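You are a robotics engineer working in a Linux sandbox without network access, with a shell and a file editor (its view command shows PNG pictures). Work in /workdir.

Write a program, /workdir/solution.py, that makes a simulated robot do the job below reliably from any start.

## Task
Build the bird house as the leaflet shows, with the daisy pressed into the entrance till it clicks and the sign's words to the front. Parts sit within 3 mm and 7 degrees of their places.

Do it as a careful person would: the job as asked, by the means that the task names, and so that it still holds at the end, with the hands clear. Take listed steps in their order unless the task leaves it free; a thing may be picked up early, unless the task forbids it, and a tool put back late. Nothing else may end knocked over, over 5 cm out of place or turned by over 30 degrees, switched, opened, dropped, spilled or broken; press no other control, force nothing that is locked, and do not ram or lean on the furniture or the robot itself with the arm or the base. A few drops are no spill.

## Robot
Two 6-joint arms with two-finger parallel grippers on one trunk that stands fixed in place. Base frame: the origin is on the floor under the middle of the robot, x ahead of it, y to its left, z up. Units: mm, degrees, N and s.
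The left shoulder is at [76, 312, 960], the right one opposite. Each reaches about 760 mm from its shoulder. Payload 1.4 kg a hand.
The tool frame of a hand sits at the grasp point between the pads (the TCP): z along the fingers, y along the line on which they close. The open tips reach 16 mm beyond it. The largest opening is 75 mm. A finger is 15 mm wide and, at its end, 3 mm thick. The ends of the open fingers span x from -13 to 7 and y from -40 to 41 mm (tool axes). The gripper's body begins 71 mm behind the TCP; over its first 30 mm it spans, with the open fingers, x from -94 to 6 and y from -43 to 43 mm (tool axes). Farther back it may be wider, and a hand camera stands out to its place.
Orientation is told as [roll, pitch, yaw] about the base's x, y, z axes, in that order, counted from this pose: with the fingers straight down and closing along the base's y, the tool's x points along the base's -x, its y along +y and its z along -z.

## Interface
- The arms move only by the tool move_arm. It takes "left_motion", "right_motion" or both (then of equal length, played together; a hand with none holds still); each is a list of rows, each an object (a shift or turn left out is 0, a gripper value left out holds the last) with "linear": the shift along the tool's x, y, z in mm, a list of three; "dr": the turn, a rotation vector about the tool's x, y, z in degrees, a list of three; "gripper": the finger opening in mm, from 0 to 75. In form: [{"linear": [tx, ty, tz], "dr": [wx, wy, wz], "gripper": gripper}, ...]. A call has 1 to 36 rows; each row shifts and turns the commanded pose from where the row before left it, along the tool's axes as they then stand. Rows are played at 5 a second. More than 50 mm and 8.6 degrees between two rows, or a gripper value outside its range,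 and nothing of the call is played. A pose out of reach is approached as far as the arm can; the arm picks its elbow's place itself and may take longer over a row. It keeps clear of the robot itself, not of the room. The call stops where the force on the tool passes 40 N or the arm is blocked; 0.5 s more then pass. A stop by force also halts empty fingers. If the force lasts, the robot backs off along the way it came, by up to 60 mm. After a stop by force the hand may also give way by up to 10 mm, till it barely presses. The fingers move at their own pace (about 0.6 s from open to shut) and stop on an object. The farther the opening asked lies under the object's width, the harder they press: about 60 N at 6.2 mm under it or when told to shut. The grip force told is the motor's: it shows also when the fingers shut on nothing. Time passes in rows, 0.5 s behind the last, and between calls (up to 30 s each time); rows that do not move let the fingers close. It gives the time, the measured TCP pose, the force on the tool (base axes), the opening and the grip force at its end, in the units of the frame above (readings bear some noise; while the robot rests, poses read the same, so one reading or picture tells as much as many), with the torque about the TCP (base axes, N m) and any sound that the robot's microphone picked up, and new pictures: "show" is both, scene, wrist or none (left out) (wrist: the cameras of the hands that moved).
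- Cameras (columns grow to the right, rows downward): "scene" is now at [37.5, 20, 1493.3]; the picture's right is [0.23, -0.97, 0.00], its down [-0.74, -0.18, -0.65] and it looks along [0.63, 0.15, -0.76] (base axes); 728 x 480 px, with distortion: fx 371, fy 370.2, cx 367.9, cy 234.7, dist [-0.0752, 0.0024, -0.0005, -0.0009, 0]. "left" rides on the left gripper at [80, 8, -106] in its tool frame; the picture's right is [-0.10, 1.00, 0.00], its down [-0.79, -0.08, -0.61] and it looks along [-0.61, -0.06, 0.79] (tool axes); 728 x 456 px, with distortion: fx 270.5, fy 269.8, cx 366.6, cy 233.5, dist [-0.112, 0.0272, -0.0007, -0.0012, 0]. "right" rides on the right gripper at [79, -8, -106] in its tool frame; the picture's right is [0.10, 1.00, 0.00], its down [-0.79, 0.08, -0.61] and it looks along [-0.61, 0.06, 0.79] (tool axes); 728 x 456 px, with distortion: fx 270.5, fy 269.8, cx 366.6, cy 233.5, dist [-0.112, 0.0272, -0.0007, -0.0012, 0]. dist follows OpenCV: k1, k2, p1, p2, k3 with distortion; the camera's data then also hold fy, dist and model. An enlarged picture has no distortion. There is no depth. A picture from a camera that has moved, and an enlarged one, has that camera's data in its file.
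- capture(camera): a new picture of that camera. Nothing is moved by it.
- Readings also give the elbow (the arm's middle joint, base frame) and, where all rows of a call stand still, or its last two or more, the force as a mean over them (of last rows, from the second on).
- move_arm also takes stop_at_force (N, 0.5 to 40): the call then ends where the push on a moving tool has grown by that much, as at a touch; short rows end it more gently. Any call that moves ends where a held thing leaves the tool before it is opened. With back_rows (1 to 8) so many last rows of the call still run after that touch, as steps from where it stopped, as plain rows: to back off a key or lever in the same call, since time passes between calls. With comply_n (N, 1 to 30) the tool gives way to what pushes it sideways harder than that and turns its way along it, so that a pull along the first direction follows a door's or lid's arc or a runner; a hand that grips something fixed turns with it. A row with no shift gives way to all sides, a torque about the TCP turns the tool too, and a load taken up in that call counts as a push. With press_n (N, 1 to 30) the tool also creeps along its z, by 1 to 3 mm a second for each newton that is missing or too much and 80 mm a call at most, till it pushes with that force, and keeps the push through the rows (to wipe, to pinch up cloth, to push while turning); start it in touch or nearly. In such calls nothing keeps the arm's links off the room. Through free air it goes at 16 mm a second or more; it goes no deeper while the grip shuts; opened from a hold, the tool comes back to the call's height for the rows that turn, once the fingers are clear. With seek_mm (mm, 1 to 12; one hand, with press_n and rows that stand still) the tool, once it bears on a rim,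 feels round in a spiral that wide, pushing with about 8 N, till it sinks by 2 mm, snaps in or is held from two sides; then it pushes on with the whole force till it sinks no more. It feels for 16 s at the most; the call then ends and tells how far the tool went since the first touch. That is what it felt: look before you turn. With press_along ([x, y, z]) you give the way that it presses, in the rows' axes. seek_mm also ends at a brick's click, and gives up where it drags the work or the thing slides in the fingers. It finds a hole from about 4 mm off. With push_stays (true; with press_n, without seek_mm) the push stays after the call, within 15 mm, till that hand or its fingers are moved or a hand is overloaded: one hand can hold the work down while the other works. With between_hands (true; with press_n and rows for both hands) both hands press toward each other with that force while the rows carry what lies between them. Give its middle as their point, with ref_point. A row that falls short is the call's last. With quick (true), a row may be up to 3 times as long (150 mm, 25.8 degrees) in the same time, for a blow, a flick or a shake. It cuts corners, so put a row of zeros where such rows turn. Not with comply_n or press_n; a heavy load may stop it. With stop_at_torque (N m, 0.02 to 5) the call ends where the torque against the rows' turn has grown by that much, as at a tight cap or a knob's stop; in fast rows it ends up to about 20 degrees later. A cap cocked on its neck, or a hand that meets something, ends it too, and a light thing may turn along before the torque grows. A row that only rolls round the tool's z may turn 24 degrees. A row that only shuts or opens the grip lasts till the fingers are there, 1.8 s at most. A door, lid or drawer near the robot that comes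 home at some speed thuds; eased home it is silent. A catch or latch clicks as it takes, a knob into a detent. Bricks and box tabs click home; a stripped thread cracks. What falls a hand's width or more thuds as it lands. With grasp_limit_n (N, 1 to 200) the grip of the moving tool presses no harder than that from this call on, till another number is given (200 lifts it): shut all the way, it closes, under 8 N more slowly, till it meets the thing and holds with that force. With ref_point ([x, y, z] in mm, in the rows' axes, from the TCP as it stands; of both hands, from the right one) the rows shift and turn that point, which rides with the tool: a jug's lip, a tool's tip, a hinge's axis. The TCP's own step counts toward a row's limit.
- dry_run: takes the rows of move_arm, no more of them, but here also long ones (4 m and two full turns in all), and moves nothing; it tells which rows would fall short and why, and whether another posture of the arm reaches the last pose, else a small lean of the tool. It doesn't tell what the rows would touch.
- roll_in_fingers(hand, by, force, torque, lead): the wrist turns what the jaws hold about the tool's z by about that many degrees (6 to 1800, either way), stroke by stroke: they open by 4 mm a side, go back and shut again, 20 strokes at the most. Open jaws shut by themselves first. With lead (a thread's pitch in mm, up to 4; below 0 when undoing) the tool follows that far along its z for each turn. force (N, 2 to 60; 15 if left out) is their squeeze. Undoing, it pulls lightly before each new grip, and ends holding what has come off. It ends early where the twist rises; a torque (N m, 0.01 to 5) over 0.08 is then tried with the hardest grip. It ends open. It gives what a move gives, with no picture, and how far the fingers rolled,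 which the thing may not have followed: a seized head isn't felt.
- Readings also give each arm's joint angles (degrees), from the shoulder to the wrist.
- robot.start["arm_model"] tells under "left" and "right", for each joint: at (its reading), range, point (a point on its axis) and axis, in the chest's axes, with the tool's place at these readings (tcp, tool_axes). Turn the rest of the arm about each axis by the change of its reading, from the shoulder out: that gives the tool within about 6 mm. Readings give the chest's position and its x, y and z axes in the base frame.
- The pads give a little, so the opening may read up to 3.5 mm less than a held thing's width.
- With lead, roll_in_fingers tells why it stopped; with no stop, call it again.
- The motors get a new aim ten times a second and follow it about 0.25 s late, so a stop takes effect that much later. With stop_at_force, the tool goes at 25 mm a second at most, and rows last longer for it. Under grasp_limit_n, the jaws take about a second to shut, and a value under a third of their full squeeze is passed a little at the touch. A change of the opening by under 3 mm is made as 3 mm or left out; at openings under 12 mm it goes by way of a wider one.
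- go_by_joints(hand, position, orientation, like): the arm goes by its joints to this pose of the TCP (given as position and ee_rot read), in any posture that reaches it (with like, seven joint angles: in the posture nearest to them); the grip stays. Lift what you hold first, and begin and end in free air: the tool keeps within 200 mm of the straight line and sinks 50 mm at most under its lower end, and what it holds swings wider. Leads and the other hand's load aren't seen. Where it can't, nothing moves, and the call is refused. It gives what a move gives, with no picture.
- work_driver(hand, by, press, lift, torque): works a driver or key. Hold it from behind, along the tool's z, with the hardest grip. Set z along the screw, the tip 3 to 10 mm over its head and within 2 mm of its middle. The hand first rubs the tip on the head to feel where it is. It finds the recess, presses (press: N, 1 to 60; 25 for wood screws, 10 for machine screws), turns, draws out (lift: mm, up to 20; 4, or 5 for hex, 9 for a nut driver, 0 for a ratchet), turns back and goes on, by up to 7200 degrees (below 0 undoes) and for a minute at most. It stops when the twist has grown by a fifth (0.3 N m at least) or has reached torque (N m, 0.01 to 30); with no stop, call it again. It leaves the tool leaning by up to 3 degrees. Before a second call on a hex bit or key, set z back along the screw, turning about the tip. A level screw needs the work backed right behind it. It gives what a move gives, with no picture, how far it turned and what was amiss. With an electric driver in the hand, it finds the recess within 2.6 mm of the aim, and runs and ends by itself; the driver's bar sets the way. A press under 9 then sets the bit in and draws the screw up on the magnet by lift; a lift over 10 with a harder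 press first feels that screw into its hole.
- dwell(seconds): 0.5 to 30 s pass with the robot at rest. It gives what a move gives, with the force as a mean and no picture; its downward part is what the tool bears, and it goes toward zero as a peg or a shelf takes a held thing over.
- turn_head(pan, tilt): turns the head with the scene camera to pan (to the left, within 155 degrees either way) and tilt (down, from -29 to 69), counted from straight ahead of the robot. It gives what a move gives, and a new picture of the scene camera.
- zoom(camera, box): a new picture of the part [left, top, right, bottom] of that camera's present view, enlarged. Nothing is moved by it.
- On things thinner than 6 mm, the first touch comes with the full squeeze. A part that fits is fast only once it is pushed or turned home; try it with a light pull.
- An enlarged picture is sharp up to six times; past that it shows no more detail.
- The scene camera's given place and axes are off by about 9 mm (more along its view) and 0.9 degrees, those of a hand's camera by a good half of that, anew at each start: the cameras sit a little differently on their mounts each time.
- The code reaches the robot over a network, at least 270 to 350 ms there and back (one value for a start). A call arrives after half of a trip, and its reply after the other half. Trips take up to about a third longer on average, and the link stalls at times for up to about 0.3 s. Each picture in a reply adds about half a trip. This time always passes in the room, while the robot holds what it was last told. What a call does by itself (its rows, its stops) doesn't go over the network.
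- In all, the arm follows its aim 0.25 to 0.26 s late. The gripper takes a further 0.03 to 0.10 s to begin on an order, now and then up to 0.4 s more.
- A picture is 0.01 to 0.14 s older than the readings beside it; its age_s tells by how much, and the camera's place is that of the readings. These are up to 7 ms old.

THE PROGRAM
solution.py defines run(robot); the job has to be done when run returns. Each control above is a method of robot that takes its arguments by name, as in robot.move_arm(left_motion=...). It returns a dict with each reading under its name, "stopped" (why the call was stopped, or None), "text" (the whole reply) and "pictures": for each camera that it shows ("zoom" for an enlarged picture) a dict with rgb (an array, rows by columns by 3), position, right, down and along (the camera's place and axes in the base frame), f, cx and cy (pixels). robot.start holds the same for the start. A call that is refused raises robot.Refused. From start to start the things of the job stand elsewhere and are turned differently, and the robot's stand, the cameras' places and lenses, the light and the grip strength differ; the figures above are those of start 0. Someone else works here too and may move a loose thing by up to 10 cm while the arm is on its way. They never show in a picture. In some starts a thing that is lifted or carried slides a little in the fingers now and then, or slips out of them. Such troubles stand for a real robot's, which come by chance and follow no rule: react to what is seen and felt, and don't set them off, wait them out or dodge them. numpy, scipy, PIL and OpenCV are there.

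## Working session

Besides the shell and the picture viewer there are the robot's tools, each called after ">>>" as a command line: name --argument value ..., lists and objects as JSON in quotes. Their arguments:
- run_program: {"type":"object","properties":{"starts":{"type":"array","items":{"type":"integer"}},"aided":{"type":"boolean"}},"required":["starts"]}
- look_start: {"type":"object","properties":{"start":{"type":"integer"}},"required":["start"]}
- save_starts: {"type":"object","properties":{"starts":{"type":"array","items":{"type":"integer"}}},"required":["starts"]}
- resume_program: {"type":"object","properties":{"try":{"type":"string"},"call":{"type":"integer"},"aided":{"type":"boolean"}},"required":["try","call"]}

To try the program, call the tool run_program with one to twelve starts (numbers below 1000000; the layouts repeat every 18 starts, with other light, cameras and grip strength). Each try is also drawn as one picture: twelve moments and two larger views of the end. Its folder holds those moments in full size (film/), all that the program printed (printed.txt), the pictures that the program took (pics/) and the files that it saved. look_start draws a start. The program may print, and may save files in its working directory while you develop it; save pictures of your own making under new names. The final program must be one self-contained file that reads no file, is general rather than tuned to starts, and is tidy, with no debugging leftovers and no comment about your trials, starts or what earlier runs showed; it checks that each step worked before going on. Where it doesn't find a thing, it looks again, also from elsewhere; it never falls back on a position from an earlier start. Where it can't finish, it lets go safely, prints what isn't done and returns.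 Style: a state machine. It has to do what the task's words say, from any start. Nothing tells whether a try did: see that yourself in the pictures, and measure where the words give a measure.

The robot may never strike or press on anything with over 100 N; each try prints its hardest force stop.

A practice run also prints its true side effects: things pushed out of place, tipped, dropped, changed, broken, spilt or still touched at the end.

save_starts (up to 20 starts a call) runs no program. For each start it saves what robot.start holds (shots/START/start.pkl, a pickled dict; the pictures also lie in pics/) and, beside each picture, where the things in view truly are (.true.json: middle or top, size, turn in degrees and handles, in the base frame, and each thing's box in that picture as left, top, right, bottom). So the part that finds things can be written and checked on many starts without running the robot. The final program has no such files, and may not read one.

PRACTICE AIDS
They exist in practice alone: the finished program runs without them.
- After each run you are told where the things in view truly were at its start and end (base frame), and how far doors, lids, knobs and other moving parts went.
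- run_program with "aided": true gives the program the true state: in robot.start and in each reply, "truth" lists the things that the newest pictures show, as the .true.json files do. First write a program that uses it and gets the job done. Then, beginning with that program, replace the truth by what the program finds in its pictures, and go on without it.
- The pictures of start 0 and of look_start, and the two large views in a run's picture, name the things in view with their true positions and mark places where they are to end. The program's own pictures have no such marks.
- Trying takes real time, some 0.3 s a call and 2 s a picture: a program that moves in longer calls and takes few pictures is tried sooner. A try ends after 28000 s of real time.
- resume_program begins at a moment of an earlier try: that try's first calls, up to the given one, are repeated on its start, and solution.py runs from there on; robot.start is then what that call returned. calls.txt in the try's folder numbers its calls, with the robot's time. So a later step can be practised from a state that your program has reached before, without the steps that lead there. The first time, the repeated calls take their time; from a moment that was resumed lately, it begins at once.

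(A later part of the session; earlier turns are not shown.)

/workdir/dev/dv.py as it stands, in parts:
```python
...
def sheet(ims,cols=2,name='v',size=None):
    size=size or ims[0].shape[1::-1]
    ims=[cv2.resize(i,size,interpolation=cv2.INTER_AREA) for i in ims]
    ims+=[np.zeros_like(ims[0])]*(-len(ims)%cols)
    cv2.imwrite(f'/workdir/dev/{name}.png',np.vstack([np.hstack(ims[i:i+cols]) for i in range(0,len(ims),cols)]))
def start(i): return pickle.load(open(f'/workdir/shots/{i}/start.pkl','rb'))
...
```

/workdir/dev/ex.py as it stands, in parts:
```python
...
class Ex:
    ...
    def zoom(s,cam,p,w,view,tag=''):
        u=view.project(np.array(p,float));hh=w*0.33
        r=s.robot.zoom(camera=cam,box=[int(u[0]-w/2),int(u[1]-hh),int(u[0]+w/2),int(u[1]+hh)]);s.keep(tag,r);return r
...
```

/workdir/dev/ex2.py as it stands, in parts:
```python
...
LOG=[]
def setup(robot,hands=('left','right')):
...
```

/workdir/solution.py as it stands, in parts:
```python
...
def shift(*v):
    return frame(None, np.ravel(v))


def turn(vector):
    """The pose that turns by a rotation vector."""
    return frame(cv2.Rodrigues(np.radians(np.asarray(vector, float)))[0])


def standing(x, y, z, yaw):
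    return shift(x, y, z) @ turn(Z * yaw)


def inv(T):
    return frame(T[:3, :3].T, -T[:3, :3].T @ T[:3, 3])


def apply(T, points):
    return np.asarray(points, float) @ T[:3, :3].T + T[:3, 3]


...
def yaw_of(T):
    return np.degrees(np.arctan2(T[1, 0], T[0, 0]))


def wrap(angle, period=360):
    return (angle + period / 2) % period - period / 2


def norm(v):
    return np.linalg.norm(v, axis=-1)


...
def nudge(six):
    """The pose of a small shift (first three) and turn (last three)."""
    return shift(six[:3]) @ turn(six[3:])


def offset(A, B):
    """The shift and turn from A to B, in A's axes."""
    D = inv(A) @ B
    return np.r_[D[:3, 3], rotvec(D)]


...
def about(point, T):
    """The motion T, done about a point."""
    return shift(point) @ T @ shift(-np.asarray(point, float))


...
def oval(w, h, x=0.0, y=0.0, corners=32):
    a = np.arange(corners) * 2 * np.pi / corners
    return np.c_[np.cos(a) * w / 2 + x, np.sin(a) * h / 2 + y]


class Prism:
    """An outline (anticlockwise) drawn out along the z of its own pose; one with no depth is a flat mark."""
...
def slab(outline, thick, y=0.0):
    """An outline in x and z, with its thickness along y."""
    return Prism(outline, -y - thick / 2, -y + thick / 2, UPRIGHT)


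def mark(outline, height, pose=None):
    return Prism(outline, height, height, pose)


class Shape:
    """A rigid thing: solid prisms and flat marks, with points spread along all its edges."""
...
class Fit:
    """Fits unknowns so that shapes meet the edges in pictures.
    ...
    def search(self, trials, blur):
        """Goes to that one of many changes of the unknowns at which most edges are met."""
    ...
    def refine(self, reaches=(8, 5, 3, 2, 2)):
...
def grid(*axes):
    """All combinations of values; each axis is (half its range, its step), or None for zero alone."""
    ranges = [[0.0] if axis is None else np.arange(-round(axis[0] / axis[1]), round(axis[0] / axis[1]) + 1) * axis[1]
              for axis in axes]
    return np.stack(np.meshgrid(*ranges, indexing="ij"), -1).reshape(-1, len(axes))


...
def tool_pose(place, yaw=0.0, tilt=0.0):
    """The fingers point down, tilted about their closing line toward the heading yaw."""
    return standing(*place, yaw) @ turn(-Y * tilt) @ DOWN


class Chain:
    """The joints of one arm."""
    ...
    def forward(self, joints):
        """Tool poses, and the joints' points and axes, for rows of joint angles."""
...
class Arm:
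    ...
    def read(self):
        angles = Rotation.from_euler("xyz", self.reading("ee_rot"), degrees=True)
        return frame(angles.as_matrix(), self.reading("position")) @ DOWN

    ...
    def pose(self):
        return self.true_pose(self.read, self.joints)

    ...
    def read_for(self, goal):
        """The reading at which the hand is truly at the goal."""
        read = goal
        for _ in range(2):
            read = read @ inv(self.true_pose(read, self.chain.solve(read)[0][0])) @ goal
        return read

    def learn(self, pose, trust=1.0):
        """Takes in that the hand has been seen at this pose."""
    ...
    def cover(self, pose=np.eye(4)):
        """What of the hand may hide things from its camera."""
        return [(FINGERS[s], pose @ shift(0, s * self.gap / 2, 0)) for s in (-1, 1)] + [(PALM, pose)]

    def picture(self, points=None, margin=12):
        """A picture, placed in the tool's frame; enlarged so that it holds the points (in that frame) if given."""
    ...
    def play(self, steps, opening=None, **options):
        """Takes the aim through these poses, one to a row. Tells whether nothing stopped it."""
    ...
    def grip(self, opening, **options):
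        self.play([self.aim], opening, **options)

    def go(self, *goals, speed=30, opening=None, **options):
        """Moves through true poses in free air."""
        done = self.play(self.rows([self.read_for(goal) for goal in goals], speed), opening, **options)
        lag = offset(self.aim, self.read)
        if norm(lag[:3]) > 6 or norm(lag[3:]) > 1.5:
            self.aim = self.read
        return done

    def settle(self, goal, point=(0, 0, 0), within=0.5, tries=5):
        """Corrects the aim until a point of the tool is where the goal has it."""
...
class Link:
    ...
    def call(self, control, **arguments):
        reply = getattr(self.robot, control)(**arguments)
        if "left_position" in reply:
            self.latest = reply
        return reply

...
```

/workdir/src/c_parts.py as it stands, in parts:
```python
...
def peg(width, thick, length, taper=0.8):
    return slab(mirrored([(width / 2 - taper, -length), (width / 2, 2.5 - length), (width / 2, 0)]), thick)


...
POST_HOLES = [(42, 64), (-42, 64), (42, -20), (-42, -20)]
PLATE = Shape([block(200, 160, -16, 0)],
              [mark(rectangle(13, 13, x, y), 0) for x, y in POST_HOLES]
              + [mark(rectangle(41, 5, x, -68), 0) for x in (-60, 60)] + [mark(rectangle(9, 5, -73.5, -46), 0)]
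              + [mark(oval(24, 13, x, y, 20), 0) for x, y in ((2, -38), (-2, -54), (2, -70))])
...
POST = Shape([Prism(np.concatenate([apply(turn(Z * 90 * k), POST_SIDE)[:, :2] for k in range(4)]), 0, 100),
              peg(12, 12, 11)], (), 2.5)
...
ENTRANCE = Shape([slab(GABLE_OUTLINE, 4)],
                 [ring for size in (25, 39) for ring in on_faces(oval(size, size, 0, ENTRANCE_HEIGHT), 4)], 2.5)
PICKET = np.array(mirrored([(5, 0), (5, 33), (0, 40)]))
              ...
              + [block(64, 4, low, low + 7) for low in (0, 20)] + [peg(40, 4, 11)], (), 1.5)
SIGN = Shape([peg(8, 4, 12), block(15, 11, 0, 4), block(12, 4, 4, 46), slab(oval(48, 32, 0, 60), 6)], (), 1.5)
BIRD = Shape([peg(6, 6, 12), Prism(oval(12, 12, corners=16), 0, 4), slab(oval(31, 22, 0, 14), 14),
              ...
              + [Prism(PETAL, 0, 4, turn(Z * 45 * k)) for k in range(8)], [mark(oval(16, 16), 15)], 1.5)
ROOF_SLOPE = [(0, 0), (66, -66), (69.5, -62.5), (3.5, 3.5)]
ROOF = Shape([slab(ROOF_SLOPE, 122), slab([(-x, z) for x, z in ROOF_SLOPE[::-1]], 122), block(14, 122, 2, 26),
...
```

View /workdir/dev/v.png

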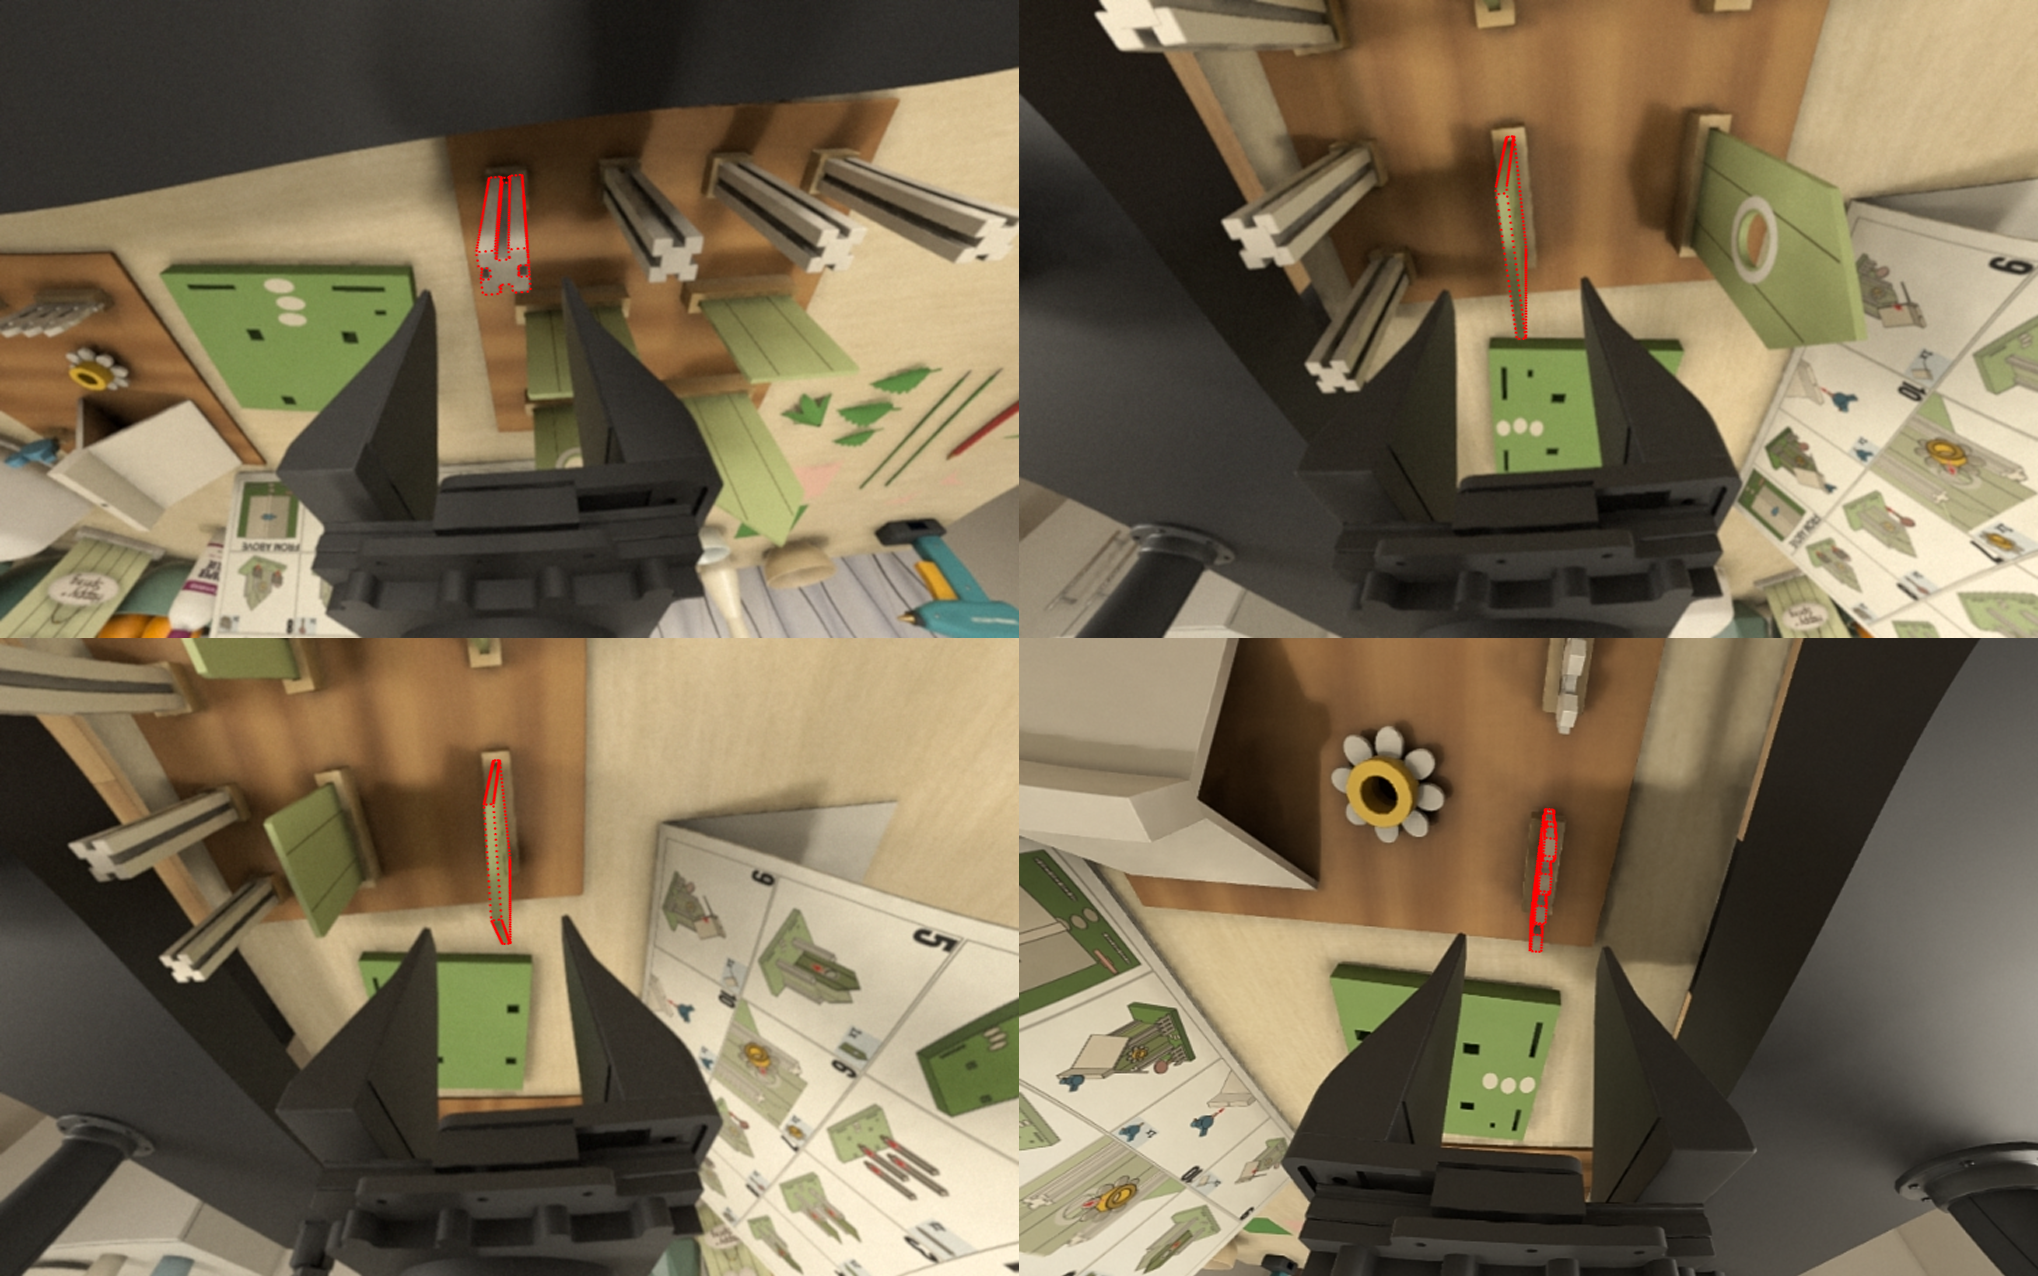

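View /workdir/dev/v2.png

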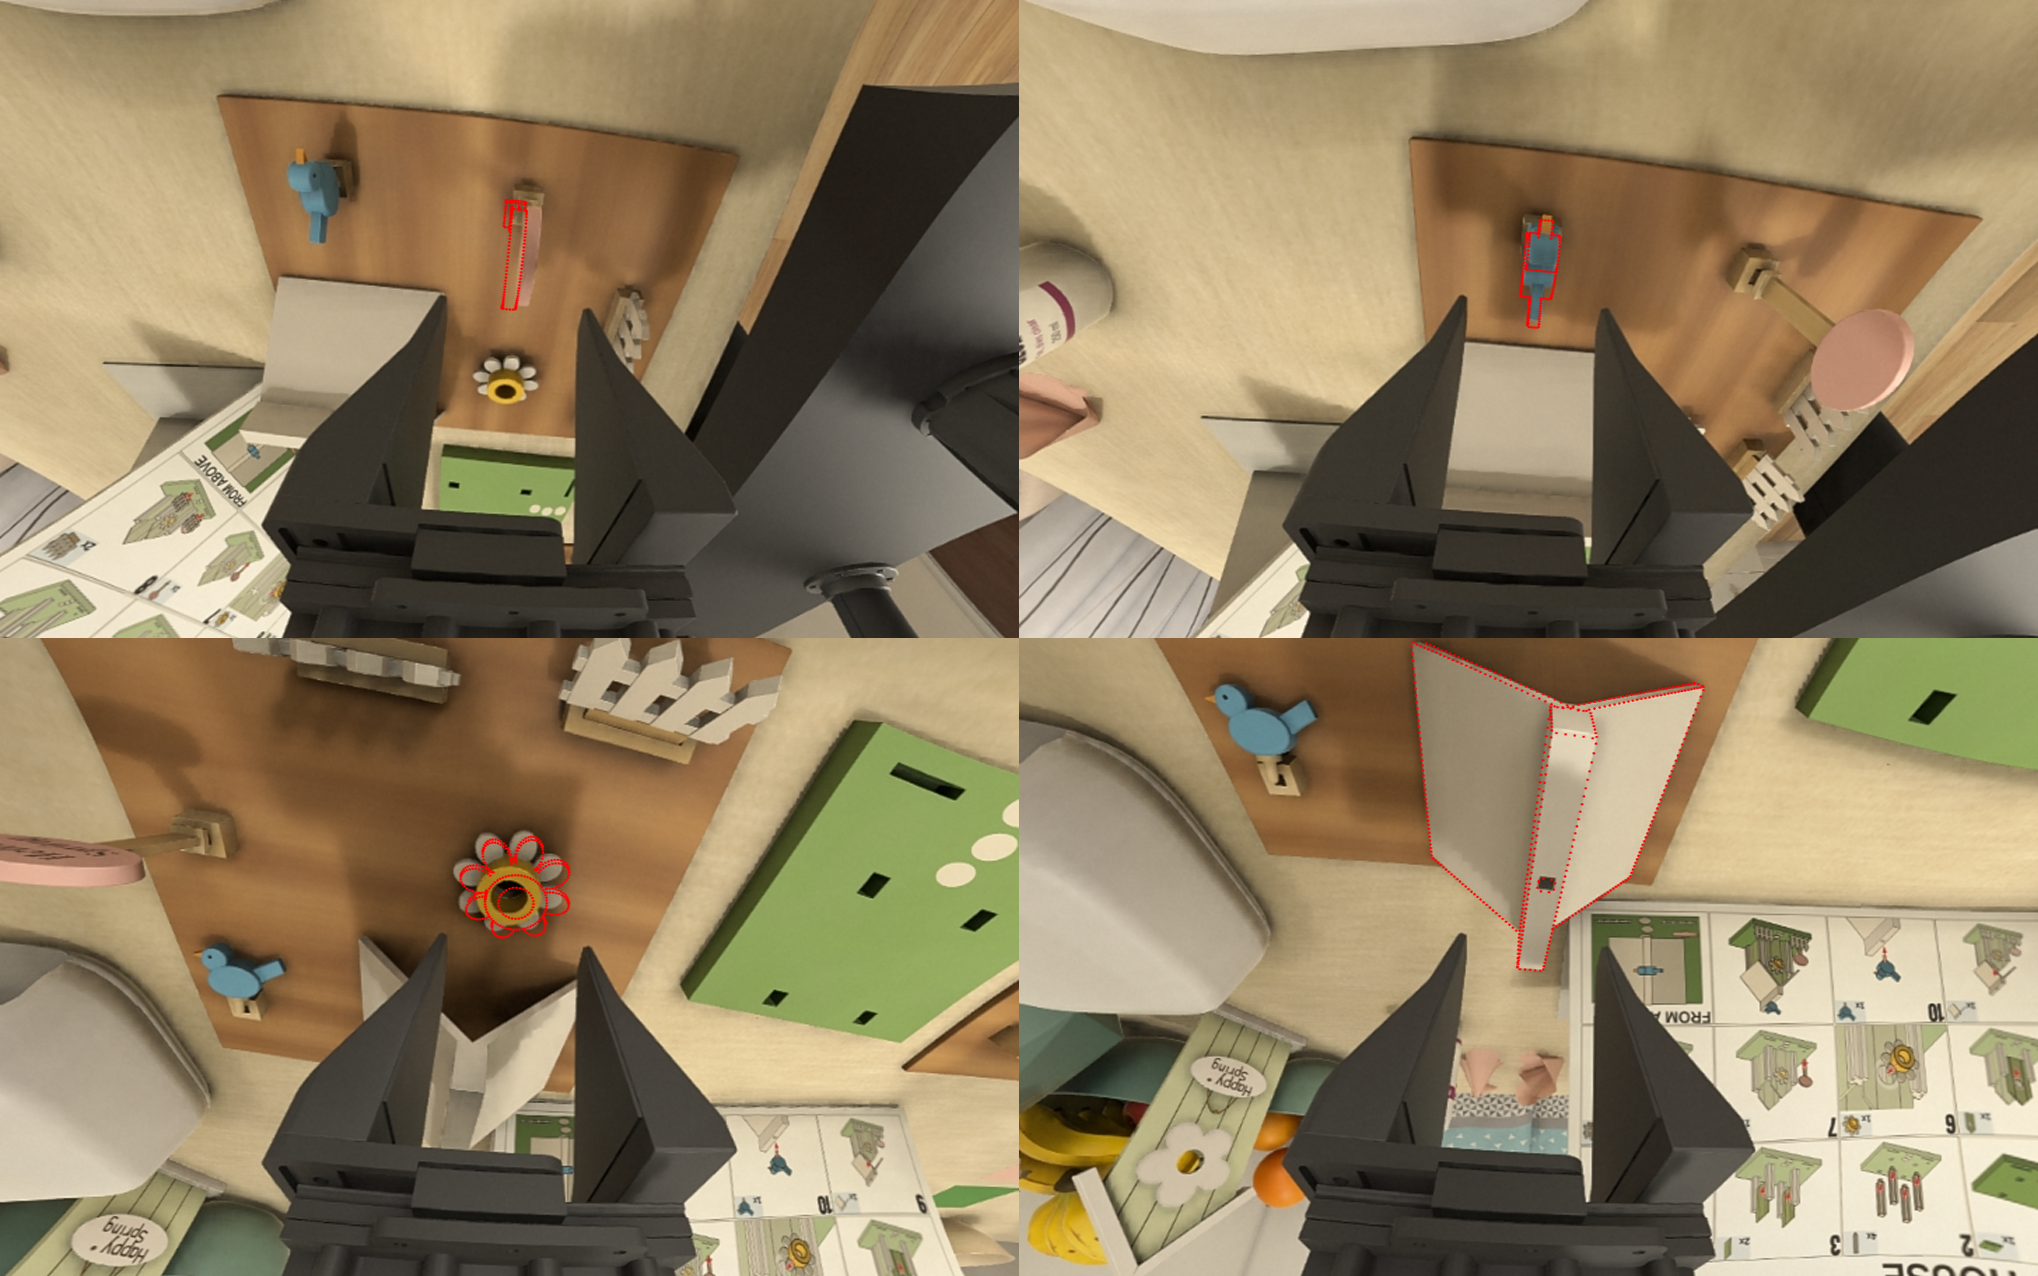

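```bash
cd /workdir && python3 - <<'E'
s=open('src/c_parts.py').read()
a=s.index('BIRD = ');b=s.index('ROOF_SLOPE')
s=s[:a]+'''BIRD = Shape([peg(6, 6, 11.5, 0.5), Prism(oval(12, 12, corners=16), 0, 3.6), slab(oval(30, 21, 0, 14), 14),
              slab(oval(14, 14, 12, 26.5), 12), slab([(18.5, 23.7), (25.5, 25.7), (18.5, 28.3)], 5),
              slab([(-13.5, 14.5), (-8.5, 21.5), (-22.5, 31.5), (-27.3, 24.5)], 6)], (), 1.2)
PETAL = oval(16, 12, 19, 0, 16)
DAISY = Shape([Prism(oval(24, 24), -9, 0), Prism(oval(30, 30), 0, 15)]
              + [Prism(PETAL, 1, 4, turn(Z * 45 * k)) for k in range(8)], [mark(oval(17, 17), 15)], 1.5)
'''+s[b:]
s=s.replace("for size in (25, 39)","for size in (25, 28, 39)").replace("peg(8, 4, 12)","peg(8, 4, 11.5)")
open('src/c_parts.py','w').write(s)
E
cat > dev/t1.py <<'E'
exec(open('/workdir/dev/dv.py').read())
st=start(0)
for h in ('left','right'):
    c=Chain(st['arm_model'][h],np.array(st['chest position']))
    T,p,ax=c.forward(c.rest[None])
    print(apply(inv(T[0]),p[0]));print(ax[0]@T[0][:3,:3]);print(p[0]);print(c.range)
E
python3 dev/t1.py
cat > dev/ex3.py <<'E'

def fitplate(a,P,held=None,margin=12):
    H=a.pose;v=a.picture(apply(inv(H)@P,PLATE.points),margin)
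    cov=a.cover()+([held] if held else [])
    f=Fit([(v,PLATE,lambda x:inv(H@nudge(x))@P,cov)],[4,4,4,1,1,1.5])
    f.search(grid((8,1),(8,1),None,None,None,(3,1)),2.4).refine((12,8,5,3,2,2))
    print('plate',f.value,round(f.support,2),f.doubt)
    return v,H@nudge(f.value)
def run(robot):
    link,A,TR,P,sv=setup(robot,('left',));a=A['left']
    posts=sorted(TR['corner post'],key=lambda t:t['centre'][1]);t=posts[0]
    Q=standing(t['centre'][0],t['centre'][1],768,t['yaw'])
    Hg=tool_pose(Q[:3,3]+(0,0,88),t['yaw']+90,25)
    a.go(shift(-20,0,90)@Hg,opening=45);a.go(Hg@shift(0,0,-45))
    H=a.pose;v=a.picture(apply(inv(H)@Q,POST.points),30)
    f=Fit([(v,POST,lambda x:inv(H)@Q@nudge(x),a.cover())],[4,4,1,.7,.7,2]).search(grid((8,.7),(8,.7),None,None,None,None),2.4).refine((12,8,5,3,2,2))
    print('post',f.value,f.support,f.doubt);LOG.append(('pre',v.__dict__,inv(H)@Q@nudge(f.value)))
    Q2=Q@nudge(f.value);Hg=Q2@inv(Q)@Hg;Q=Q2
    a.go(Hg,speed=15);print('settle',a.settle(Hg,within=1));a.grip(0);print(a.gap,link.latest['text'])
    G=inv(a.pose)@Q;print('G',offset(inv(Hg)@Q,G))
    a.go(shift(0,0,45)@a.pose,speed=12)
    holes=[P@shift(x,y,0) for x,y in POST_HOLES];S=min(holes,key=lambda T:norm(T[:3,3]-a.shoulder))
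    S=min([S@turn(Z*90*k) for k in range(4)],key=lambda T:abs(wrap(yaw_of(T)+90+40)));slot=inv(P)@S
    a.go(shift(0,0,70)@S@inv(G));a.go(shift(0,0,25)@S@inv(G))
    for k in range(2):
        v,H=fitplate(a,P,(POST,G));a.learn(H)
        v2=a.picture(apply(G,POST.points[POST.points[:,2]<70]),30)
        f=Fit([(v2,POST,lambda x:G@nudge(x),a.cover())],[2,2,1.5,1.5,1.5,1.5]).search(grid((3,.5),(3,.5),None,None,None,None),1.4).refine((8,5,3,2,2))
        print('held',f.value,f.support,f.doubt);G=G@nudge(f.value)
        LOG.append(('plate',v.__dict__,inv(H)@P,G));LOG.append(('held',v2.__dict__,inv(H)@P,G))
        a.go(shift(0,0,25)@S@inv(G))
    def tip(): return apply(inv(S)@a.pose@G,(0,0,-11))
    def at(d): return a.read_for(S@shift(d)@inv(G))
    print('plain descents')
    for k in range(3):
        a.play([at((0,0,z)) for z in (20,26,26,23,20,17,15,15)]);print(tip(),a.force)
    print('slanted')
    for k in range(3):
        a.play([at(d) for d in [(4,4,20),(8,8,28),(8,8,28),(6,6,25),(4,4,22),(2,2,18),(0,0,15),(0,0,15)]]);print(tip(),a.force)
    print('degauss')
    for k in range(3):
        a.play([at((r*np.cos(i*1.571),r*np.sin(i*1.571),15+r*np.cos(i*1.571+.8))) for i,r in enumerate(np.linspace(5,0,16))]);print(tip(),a.force)
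    print('small steps')
    c=np.array([0,0,15.])
    for d in [(1,0,0)]*4+[(-1,0,0)]*6+[(0,1,0)]*4+[(0,-1,0)]*6:
        c=c+d;a.play([at(c)]);print(c,tip())
    c=np.zeros(3)
    for k in range(4):
        a.play([at(c+d) for d in [(4,4,20),(8,8,28),(8,8,28),(6,6,25),(4,4,22),(2,2,18),(0,0,15),(0,0,15)]]);e=tip();print('learn',c,e);c[:2]-=e[:2]
    c[:2]+=e[:2]
    for z in (12,9,6,3,0,-3,-6,-9,-12,-16,-20,-25):
        a.play([at(c+(0,0,z))]);print(z,tip(),a.force,[l for l in link.latest['text'].split('\n') if 'sound' in l.lower() or 'click' in l.lower()])
    print(link.latest['text'])
    r=link.call('capture',camera='scene');print([t for t in r['truth'] if t['name'] in('corner post','lawn plate')])
    a.aim=a.read
    a.play([at((0,0,z)) for z in (0,2,4,6,8,10)]);print('pull',tip(),a.force)
    r=link.call('capture',camera='scene');print([t for t in r['truth'] if t['name'] in('corner post','lawn plate')])
    a.play([at((0,0,z)) for z in (6,2,-2,-5,-5)]);print('back',tip(),a.force)
    # turn the plate about its middle
    todo=wrap(-90-yaw_of(P));step=np.clip(todo,-45,45)
    H0=a.pose;C=P[:3,3]
    a.go(*[shift(0,0,-3)@about(C,turn(Z*step*u))@H0 for u in np.linspace(.1,1,10)],speed=10);print('turned',step,a.force,a.joints)
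    r=link.call('capture',camera='scene');print([t for t in r['truth'] if t['name'] in('corner post','lawn plate')])
    print('expected',(about(C,turn(Z*step))@P)[:3,3],yaw_of(P)+step)
    a.aim=a.read;a.grip(45);a.go(a.pose@shift(0,0,-50));a.go(tool_pose([250,480,1000],20,0))
    r=link.call('capture',camera='scene')
    pickle.dump(LOG,open('log.pkl','wb'))
E
cat src/*.py dev/ex2.py dev/ex3.py > solution.py
```

```text
[[ 195.71 -173.18   47.22]
 [ 179.36 -161.05    6.49]
 [ 161.66 -145.21 -256.4 ]
 [ -43.56    0.53 -240.27]
 [ -76.19   22.86 -166.33]
 [ -43.94    0.   -130.96]]
[[ 0.   -0.01  1.  ]
 [ 0.58  0.81  0.01]
 [ 0.58  0.81  0.01]
 [ 0.58  0.81  0.01]
 [-0.81  0.58  0.  ]
 [ 0.    0.   -1.  ]]
[[  60.1  300.2  919.1]
 [  76.4  311.8  960. ]
 [  93.8  324.2 1223.1]
 [ 299.   470.2 1209.1]
 [ 331.7  493.5 1135.5]
 [ 299.5  471.1 1099.8]]
[[-148.  173.]
 [ -88.  118.]
 [   2.  175.]
 [ -88.   88.]
 [   2.  178.]
 [-118.  118.]]
[[ 207.17  152.7    68.39]
 [ 189.96  141.98   27.6 ]
 [ 172.8   128.86 -235.47]
 [ -43.65   -0.54 -240.32]
 [ -77.89  -20.2  -166.31]
 [ -44.07    0.04 -131.02]]
[[ 0.   -0.01 -1.  ]
 [-0.51  0.86 -0.01]
 [-0.51  0.86 -0.01]
 [-0.51  0.86 -0.01]
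 [ 0.86  0.51  0.  ]
 [-0.   -0.    1.  ]]
[[  60.1 -299.8  919.1]
 [  77.3 -310.1  960. ]
 [  94.5 -320.4 1223.2]
 [ 310.8 -450.  1229.4]
 [ 345.  -470.5 1155.6]
 [ 311.2 -450.6 1120.1]]
[[-148.  173.]
 [ -88.  118.]
 [   2.  175.]
 [ -88.   88.]
 [   2.  178.]
 [-118.  118.]]
```

>>> run_program --starts '[2]' --aided true

```text
start 2: the program crashed; ended at 124 s after 79 calls; force stops 0; side effects: house post is still touched; picture: runs/007_start2/film.png
truly, at the start (base frame, mm): lawn plate middle [557.0, 98.0, 758.0], turned 179.0 degrees; corner post middle [420.0, 497.0, 812.0], turned -90.0 degrees; corner post middle [420.0, 427.0, 812.0], turned -90.0 degrees; corner post middle [421.0, 357.0, 812.0], turned -90.0 degrees; corner post middle [421.0, 287.0, 812.0], turned -90.0 degrees; side wall middle [510.0, 457.0, 806.0], turned -90.0 degrees; side wall middle [511.0, 327.0, 806.0], turned -90.0 degrees; plain gable middle [620.0, 458.0, 833.0], turned -90.0 degrees; entrance gable middle [621.0, 328.0, 833.0], turned -90.0 degrees; pitched roof middle [615.0, -149.0, 802.0], turned -92.0 degrees; picket fence middle [427.0, -103.0, 782.0], turned -92.0 degrees; picket fence middle [423.0, -203.0, 782.0], turned -92.0 degrees; garden sign middle [501.0, -285.0, 800.0], turned -92.0 degrees; wooden bird middle [674.0, -299.0, 778.0], turned -23.0 degrees; daisy ring middle [494.0, -148.0, 768.0], turned 70.0 degrees; art brush middle [390.0, -490.0, 755.0], turned -90.0 degrees
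truly, at the end (base frame, mm): lawn plate middle [557.0, 98.0, 758.0], turned 179.0 degrees; corner post middle [420.0, 497.0, 812.0], turned -90.0 degrees; corner post middle [420.0, 427.0, 812.0], turned -90.0 degrees; corner post middle [421.0, 357.0, 812.0], turned -90.0 degrees; corner post middle [526.0, 118.0, 812.0], turned -92.0 degrees; side wall middle [510.0, 457.0, 806.0], turned -90.0 degrees; side wall middle [511.0, 327.0, 806.0], turned -90.0 degrees; plain gable middle [620.0, 458.0, 833.0], turned -90.0 degrees; entrance gable middle [621.0, 328.0, 833.0], turned -90.0 degrees; pitched roof middle [615.0, -149.0, 802.0], turned -92.0 degrees; picket fence middle [427.0, -103.0, 782.0], turned -92.0 degrees; picket fence middle [423.0, -203.0, 782.0], turned -92.0 degrees; garden sign middle [501.0, -285.0, 800.0], turned -92.0 degrees; wooden bird middle [674.0, -299.0, 778.0], turned -23.0 degrees; daisy ring middle [494.0, -148.0, 768.0], turned 70.0 degrees; art brush middle [390.0, -490.0, 755.0], turned -90.0 degrees
16 [ 5.11 24.4  15.89] [-0.6  0.2  9.4] []
-20 [ 5.42 27.93 15.91] [ 1.2 -0.7 11.3] []
-25 [ 6.14 32.25 15.13] [-0.5  1.  12.8] []
time_s: 122.5
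left_position: [534.4, 113.0, 881.9]
left_ee_rot: [-3.1, -35.8, -0.3]
left_force: [-0.5, 1.0, 12.8]
left_ft_torque: [0.07, 0.13, 0.01]
left_finger_gap: 10.4
left_grip_force: 56.4
left_joint angles: [23.3, 33.9, 0.0, 87.4, 24.2, 100.3, 18.8]
left_elbow: [213.1, 234.0, 1179.0]
right_position: [248.8, -479.2, 999.5]
right_ee_rot: [-0.1, -0.1, -19.8]
right_force: [-0.5, 0.2, -0.2]
right_ft_torque: [0.0, 0.0, 0.0]
right_finger_gap: 75.1
right_grip_force: 0.0
right_joint angles: [-40.1, 6.3, 0.0, 93.5, 80.0, 90.1, -20.2]
right_elbow: [97.0, -331.1, 1221.9]
left joints allow a turn about the tool's z of: [140.0, -100.0]
chest position: [-0.2, -0.0, 960.0]
chest axes: [[1.0, 0.0, 0.0002], [0.0, 1.0, 0.0], [-0.0002, 0.0, 1.0]]
head pan, tilt: [0.0, 52.1]
[{'name': 'lawn plate', 'centre': [557.0, 98.0, 758.0], 'size': [200.0, 160.0, 16.0], 'yaw': 179.0, 'tilt': 0, 'foot_top_z': [750.0, 766.0]}, {'name': 'corner post', 'centre': [420.0, 497.0, 812.0], 'size': [20.0, 20.0, 111.0], 'yaw': -90.0, 'tilt': 0, 'foot_top_z': [757.0, 868.0]}, {'name': 'corner post', 'centre': [420.0, 427.0, 812.0], 'size': [20.0, 20.0, 111.0], 'yaw': -90.0, 'tilt': 0, 'foot_top_z': [757.0, 868.0]}, {'name': 'corner post', 'centre': [421.0, 357.0, 812.0], 'size': [20.0, 20.0, 111.0], 'yaw': -90.0, 'tilt': 0, 'foot_top_z': [757.0, 868.0]}, {'name': 'corner post', 'centre': [526.0, 118.0, 812.0], 'size': [20.0, 20.0, 111.0], 'yaw': -92.0, 'tilt': 13, 'foot_top_z': [755.0, 868.0]}]
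Traceback (most recent call last):
  File "solution.py", line 774, in run
    a.play([at((0,0,z)) for z in (0,2,4,6,8,10)]);print('pull',tip(),a.force)
    ~~~~~~^^^^^^^^^^^^^^^^^^^^^^^^^^^^^^^^^^^^^^^
  File "solution.py", line 640, in play
    reply = self.link.call("move_arm", **{f"{self.name}_motion": rows}, **options)
  File "solution.py", line 676, in call
    reply = getattr(self.robot, control)(**arguments)
Refused: row 1 steps farther than a row can; nothing moved
```

```bash
cd /workdir && head -75 runs/007_start2/printed.txt
```

```text
mount True [  82.5    13.46 -107.83]
learn [ 3.93  2.07 -0.13  0.23  1.98 -2.18] 0.9827742167990181 [0.41 0.36 0.41 0.11 0.14 0.04]
learn [-0.4   0.96 -0.37 -0.12 -0.24  0.22] 0.9750653600963728 [0.2  0.34 0.22 0.1  0.08 0.04]
learn [-0.89 -0.37  0.54  0.14  0.07 -0.02] 0.9859110663157611 [0.14 0.33 0.15 0.11 0.06 0.04]
[-0.47  0.26 -0.04  1.59  0.    1.6  -0.05 -0.12  0.13  0.02 -0.04  0.17  3.17 -0.91  0.63 -0.75  0.38 -0.03 -0.09  0.21 -0.04]
post [-0.16 -1.69 -0.86  0.23  0.11  0.73] 0.8170633958325301 [0.06 0.3  0.41 0.22 0.06 0.24]
settle [-0.35  0.14 -0.59  0.17 -0.03  0.07]
19.3 time_s: 40.5
left_position: [422.6, 285.2, 856.6]
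left_ee_rot: [0.9, -27.2, -1.5]
left_force: [0.2, 0.5, 0.7]
left_mean force: [-0.01, 0.44, 0.71]
left_ft_torque: [-0.02, 0.02, 0.0]
left_finger_gap: 19.3
left_grip_force: 56.4
left_joint angles: [2.9, 12.0, 0.0, 122.2, 18.7, 91.6, 1.3]
left_elbow: [135.1, 296.0, 1217.9]
right_position: [248.9, -479.1, 999.4]
right_ee_rot: [-0.1, -0.1, -19.8]
right_force: [1.1, 0.5, -0.5]
right_mean force: [-0.12, -0.15, -0.07]
right_ft_torque: [-0.01, -0.03, 0.04]
right_finger_gap: 75.1
right_grip_force: 0.1
right_joint angles: [-40.0, 6.3, 0.0, 93.6, 80.0, 90.1, -20.3]
right_elbow: [97.0, -331.1, 1221.9]
left joints allow a turn about the tool's z of: [120.0, -120.0]
chest position: [0.0, -0.0, 960.0]
chest axes: [[1.0, 0.0, 0.0], [0.0, 1.0, 0.0], [0.0, 0.0, 1.0]]
head pan, tilt: [0.0, 52.1]
G [-0.01  0.39  1.85  0.22 -0.14 -0.14]
plate [ 0.28 -1.22 -0.01 -0.    0.03  0.18] 0.93 [0.13 0.26 0.12 0.1  0.06 0.04]
held [-1.24 -0.45 -0.15  0.43  1.03 -0.04] 0.6465505293760414 [0.07 0.56 0.88 0.67 0.1  0.28]
plate [ 0.54 -0.9  -0.27  0.06  0.07  0.19] 0.95 [0.13 0.25 0.12 0.1  0.06 0.04]
held [ 0.51 -0.42 -0.26 -0.11 -0.43 -0.02] 0.6597976993381095 [0.1  0.59 0.86 0.76 0.11 0.32]
plain descents
[ 2.07 10.54 18.41] [0.8 0.5 4.2]
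[ 1.86 11.48 18.29] [ 1.3 -0.3  4.8]
[ 1.52  9.89 18.32] [0.5 0.1 5.4]
slanted
[ 1.22 12.47 18.29] [ 0.5 -0.9  4.1]
[ 1.19 12.49 18.26] [ 0.5 -0.9  4.7]
[ 1.77 12.4  18.19] [-0.2 -1.2  3.5]
degauss
[ 2.06 13.38 18.16] [-2.   2.1  3.2]
[ 2.61 14.32 18.16] [-0.6  0.3  4.8]
[ 2.62 14.07 18.14] [-1.4  0.8  3.2]
small steps
[ 1.  0. 15.] [ 3.54 13.38 17.76]
[ 2.  0. 15.] [ 3.42 13.49 17.96]
[ 3.  0. 15.] [ 3.73 13.41 17.97]
[ 4.  0. 15.] [ 4.   13.37 18.06]
[ 3.  0. 15.] [ 3.69 13.74 18.27]
[ 2.  0. 15.] [ 3.31 13.84 18.28]
[ 1.  0. 15.] [ 3.29 13.84 18.47]
[ 0.  0. 15.] [ 2.59 13.95 18.27]
[-1.  0. 15.] [ 2.67 13.9  18.47]
[-2.  0. 15.] [ 1.34 14.46 18.15]
[-2.  1. 15.] [ 1.75 14.27 18.16]
[-2.  2. 15.] [ 1.46 14.6  17.96]
[-2.  3. 15.] [ 1.52 14.82 17.98]
[-2.  4. 15.] [ 1.43 14.87 18.1 ]
[-2.  3. 15.] [ 1.51 14.86 18.19]
[-2.  2. 15.] [ 1.69 14.96 18.29]
[-2.  1. 15.] [ 2.18 14.56 18.55]
[-2.  0. 15.] [ 2.08 14.36 18.05]
[-2. -1. 15.] [ 2.02 14.63 18.15]
[-2. -2. 15.] [ 2.03 14.67 18.63]
learn [0. 0. 0.] [ 2.42 12.61 18.08]
learn [ -2.42 -12.61   0.  ] [ 1.7   2.99 17.91]
learn [ -4.12 -15.59   0.  ] [ 0.84  1.83 17.86]
learn [ -4.96 -17.42   0.  ] [ 0.21  0.86 17.77]
12 [ 0.59  2.21 17.63] [ 1.5 -1.2  4.4] []
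9 [ 0.98  2.77 17.22] [0.1 0.1 5.5] []
6 [ 1.05  3.62 17.13] [0.3 0.7 6.2] []
```

View /workdir/runs/007_start2/film.png

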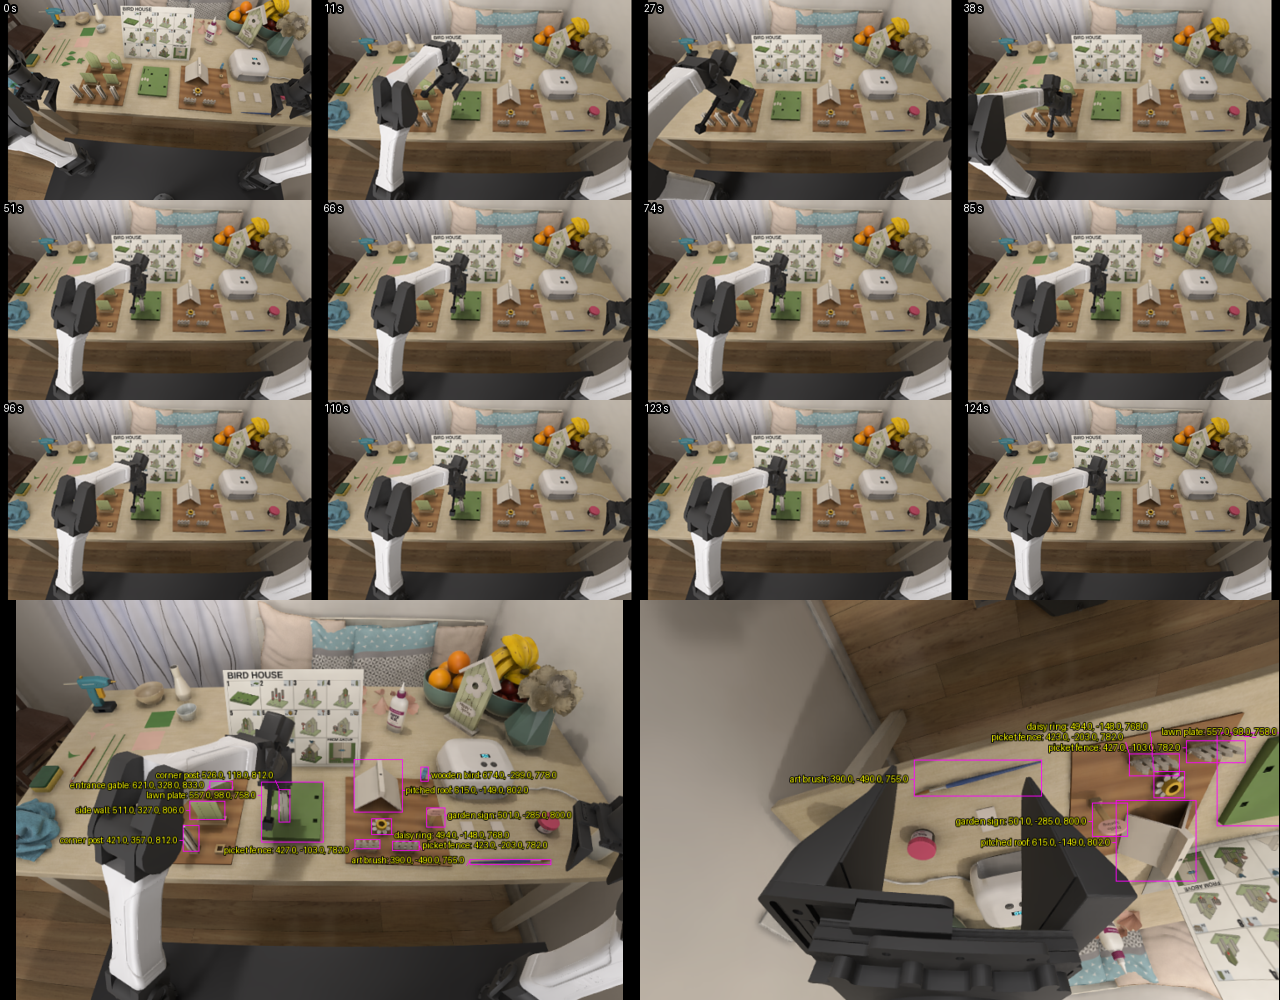

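```bash
cd /workdir && ls runs/007_start2/pics/*.png && head -40 runs/007_start2/calls.txt | cut -c1-200; cat > dev/t1.py <<'E'
exec(open('/workdir/dev/dv.py').read())
fs=sorted(glob.glob('runs/007_start2/pics/*zoom.png'))[-5:]
sheet([cv2.imread(f) for f in fs],3,'v',(640,400))
E
python3 dev/t1.py
```

```text
runs/007_start2/pics/000_left.png
runs/007_start2/pics/000_right.png
runs/007_start2/pics/000_scene.png
runs/007_start2/pics/003_scene.png
runs/007_start2/pics/008_zoom.png
runs/007_start2/pics/010_zoom.png
runs/007_start2/pics/011_zoom.png
runs/007_start2/pics/014_zoom.png
runs/007_start2/pics/016_zoom.png
runs/007_start2/pics/023_zoom.png
runs/007_start2/pics/033_zoom.png
runs/007_start2/pics/034_zoom.png
runs/007_start2/pics/036_zoom.png
runs/007_start2/pics/037_zoom.png
runs/007_start2/pics/096_scene.png
1 1.7 s move_arm
2 3.6 s move_arm
3 5.0 s turn_head
4 8.4 s move_arm
5 11.1 s move_arm
6 12.4 s move_arm
7 12.8 s zoom
8 14.4 s move_arm
9 14.7 s zoom
10 15.6 s zoom
11 18.6 s move_arm
12 19.0 s zoom
13 23.0 s move_arm
14 23.4 s zoom
15 26.6 s move_arm
16 29.7 s move_arm
17 32.8 s move_arm
18 34.4 s move_arm
19 34.8 s zoom
20 37.1 s move_arm
21 38.1 s move_arm
22 39.2 s move_arm
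23 40.5 s move_arm
24 42.5 s move_arm
25 45.2 s move_arm
26 46.9 s move_arm
27 47.2 s zoom
28 47.8 s zoom
29 49.1 s move_arm
30 49.5 s zoom
31 50.1 s zoom
32 51.4 s move_arm
33 53.9 s move_arm
34 56.4 s move_arm
35 58.8 s move_arm
36 61.3 s move_arm
37 63.8 s move_arm
38 66.3 s move_arm
39 70.4 s move_arm
40 74.5 s move_arm
```

View /workdir/dev/v.png

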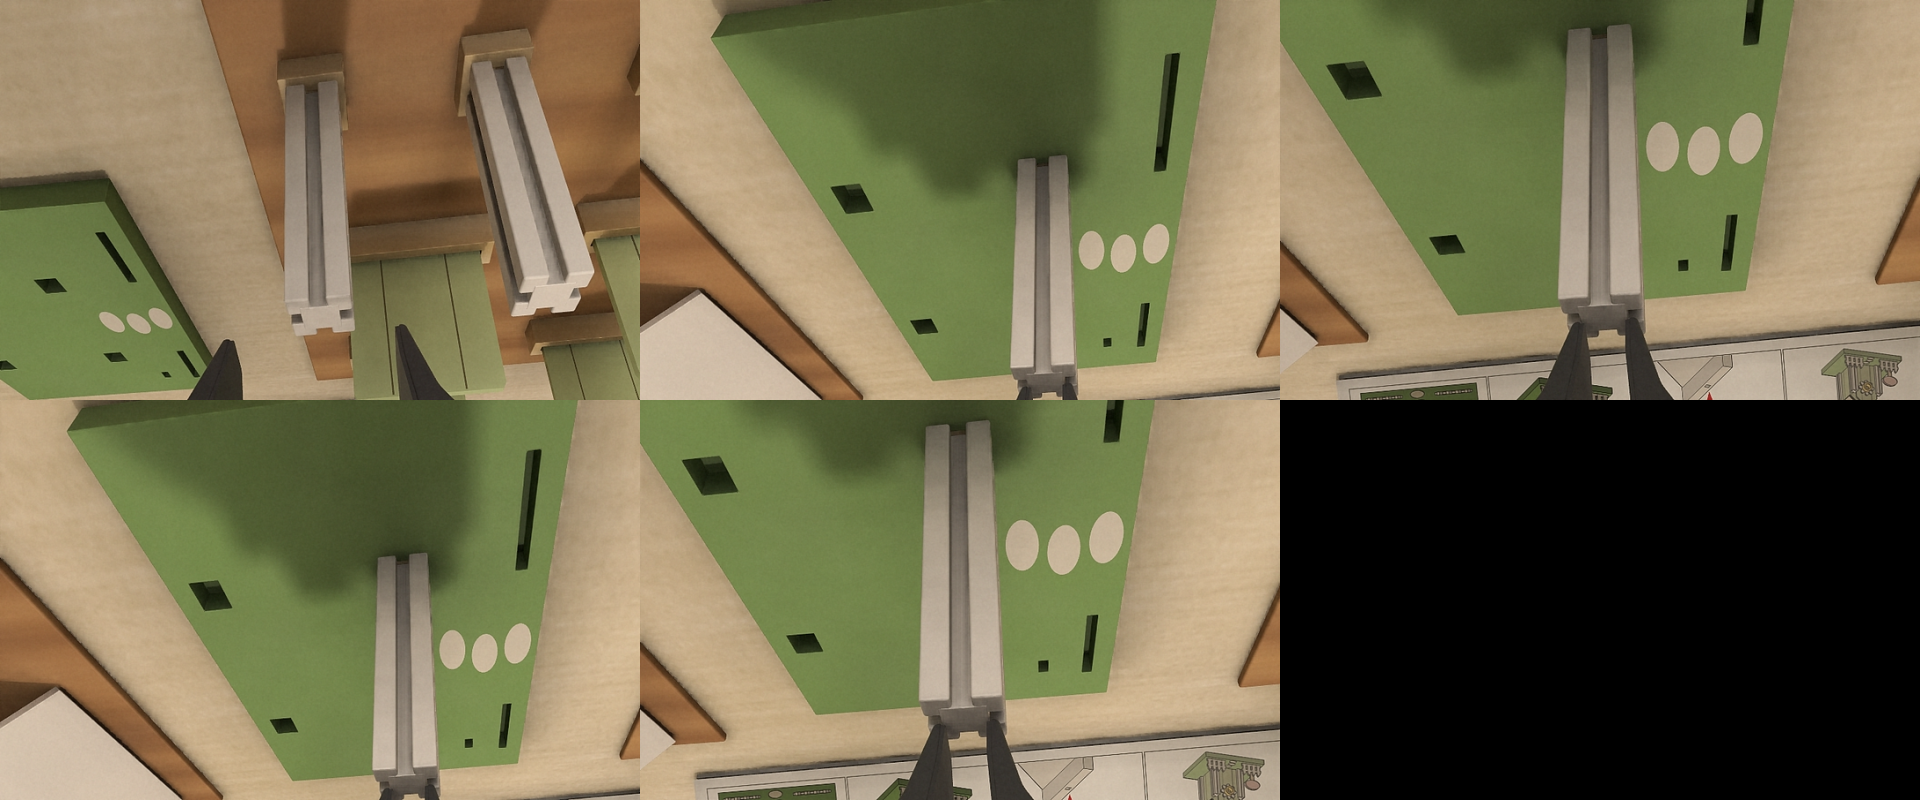

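```bash
cd /workdir && cat > dev/spy.py <<'E'


import pickle, time, sys, traceback
np.set_printoptions(precision=2,suppress=True,linewidth=170)
LOG=[]
class Spy:
    def __init__(s,robot):
        s._r=robot;s.start=robot.start;s.Refused=robot.Refused;s._n=0;s._f=open('spy.txt','w');s.truth=robot.start.get('truth');s._t=0
    def __getattr__(s,name):
        def f(**k):
            r=getattr(s._r,name)(**k);s._n+=1
            if r.get('truth'): s.truth=r['truth']
            h='left' if 'left_motion' in k or k.get('camera')=='left' or k.get('hand')=='left' else 'right'
            extra=[l for l in r['text'].split('\n') if not l.startswith(('time_s','left','right','chest','head pan'))]
            line=f"{s._n} {name} "+str({a:(len(b) if 'motion' in a else b) for a,b in k.items()})
            if 'left_position' in r:
                s._t=r['time_s']
                line+=f" t={r['time_s']} p={r[h+'_position']} r={r[h+'_ee_rot']} f={r[h+'_force']} gap={r[h+'_finger_gap']} g={r[h+'_grip_force']}"
                odd=[a for a in r if not a.startswith(('time_s','left','right','chest','head pan','text','pictures','truth','stopped'))]
                line+=f" stopped={r['stopped']} "+str({a:r[a] for a in odd})+' | '.join(extra)[:300]
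            s._f.write(line+'\n');s._f.flush()
            return r
        return f
_run=run
def run(robot):
    global SPY
    SPY=Spy(robot)
    try: _run(SPY)
    except Exception: traceback.print_exc(file=sys.stdout)
    pickle.dump(LOG,open('log.pkl','wb'))
    print('cpu',time.process_time(),'calls',SPY._n,'t',SPY._t)
E
sed -i 's/^    a.aim=a.read$/    a.aim=a.read;a.grip(0)/' dev/ex3.py
sed -i "s/a.grip(0);print(a.gap,link.latest\['text'\])/a.grip(0);print(a.gap)/; s/^    print(link.latest\['text'\])//" dev/ex3.py
cat src/*.py dev/ex2.py dev/ex3.py dev/spy.py > solution.py
```

```text
(no output)
```

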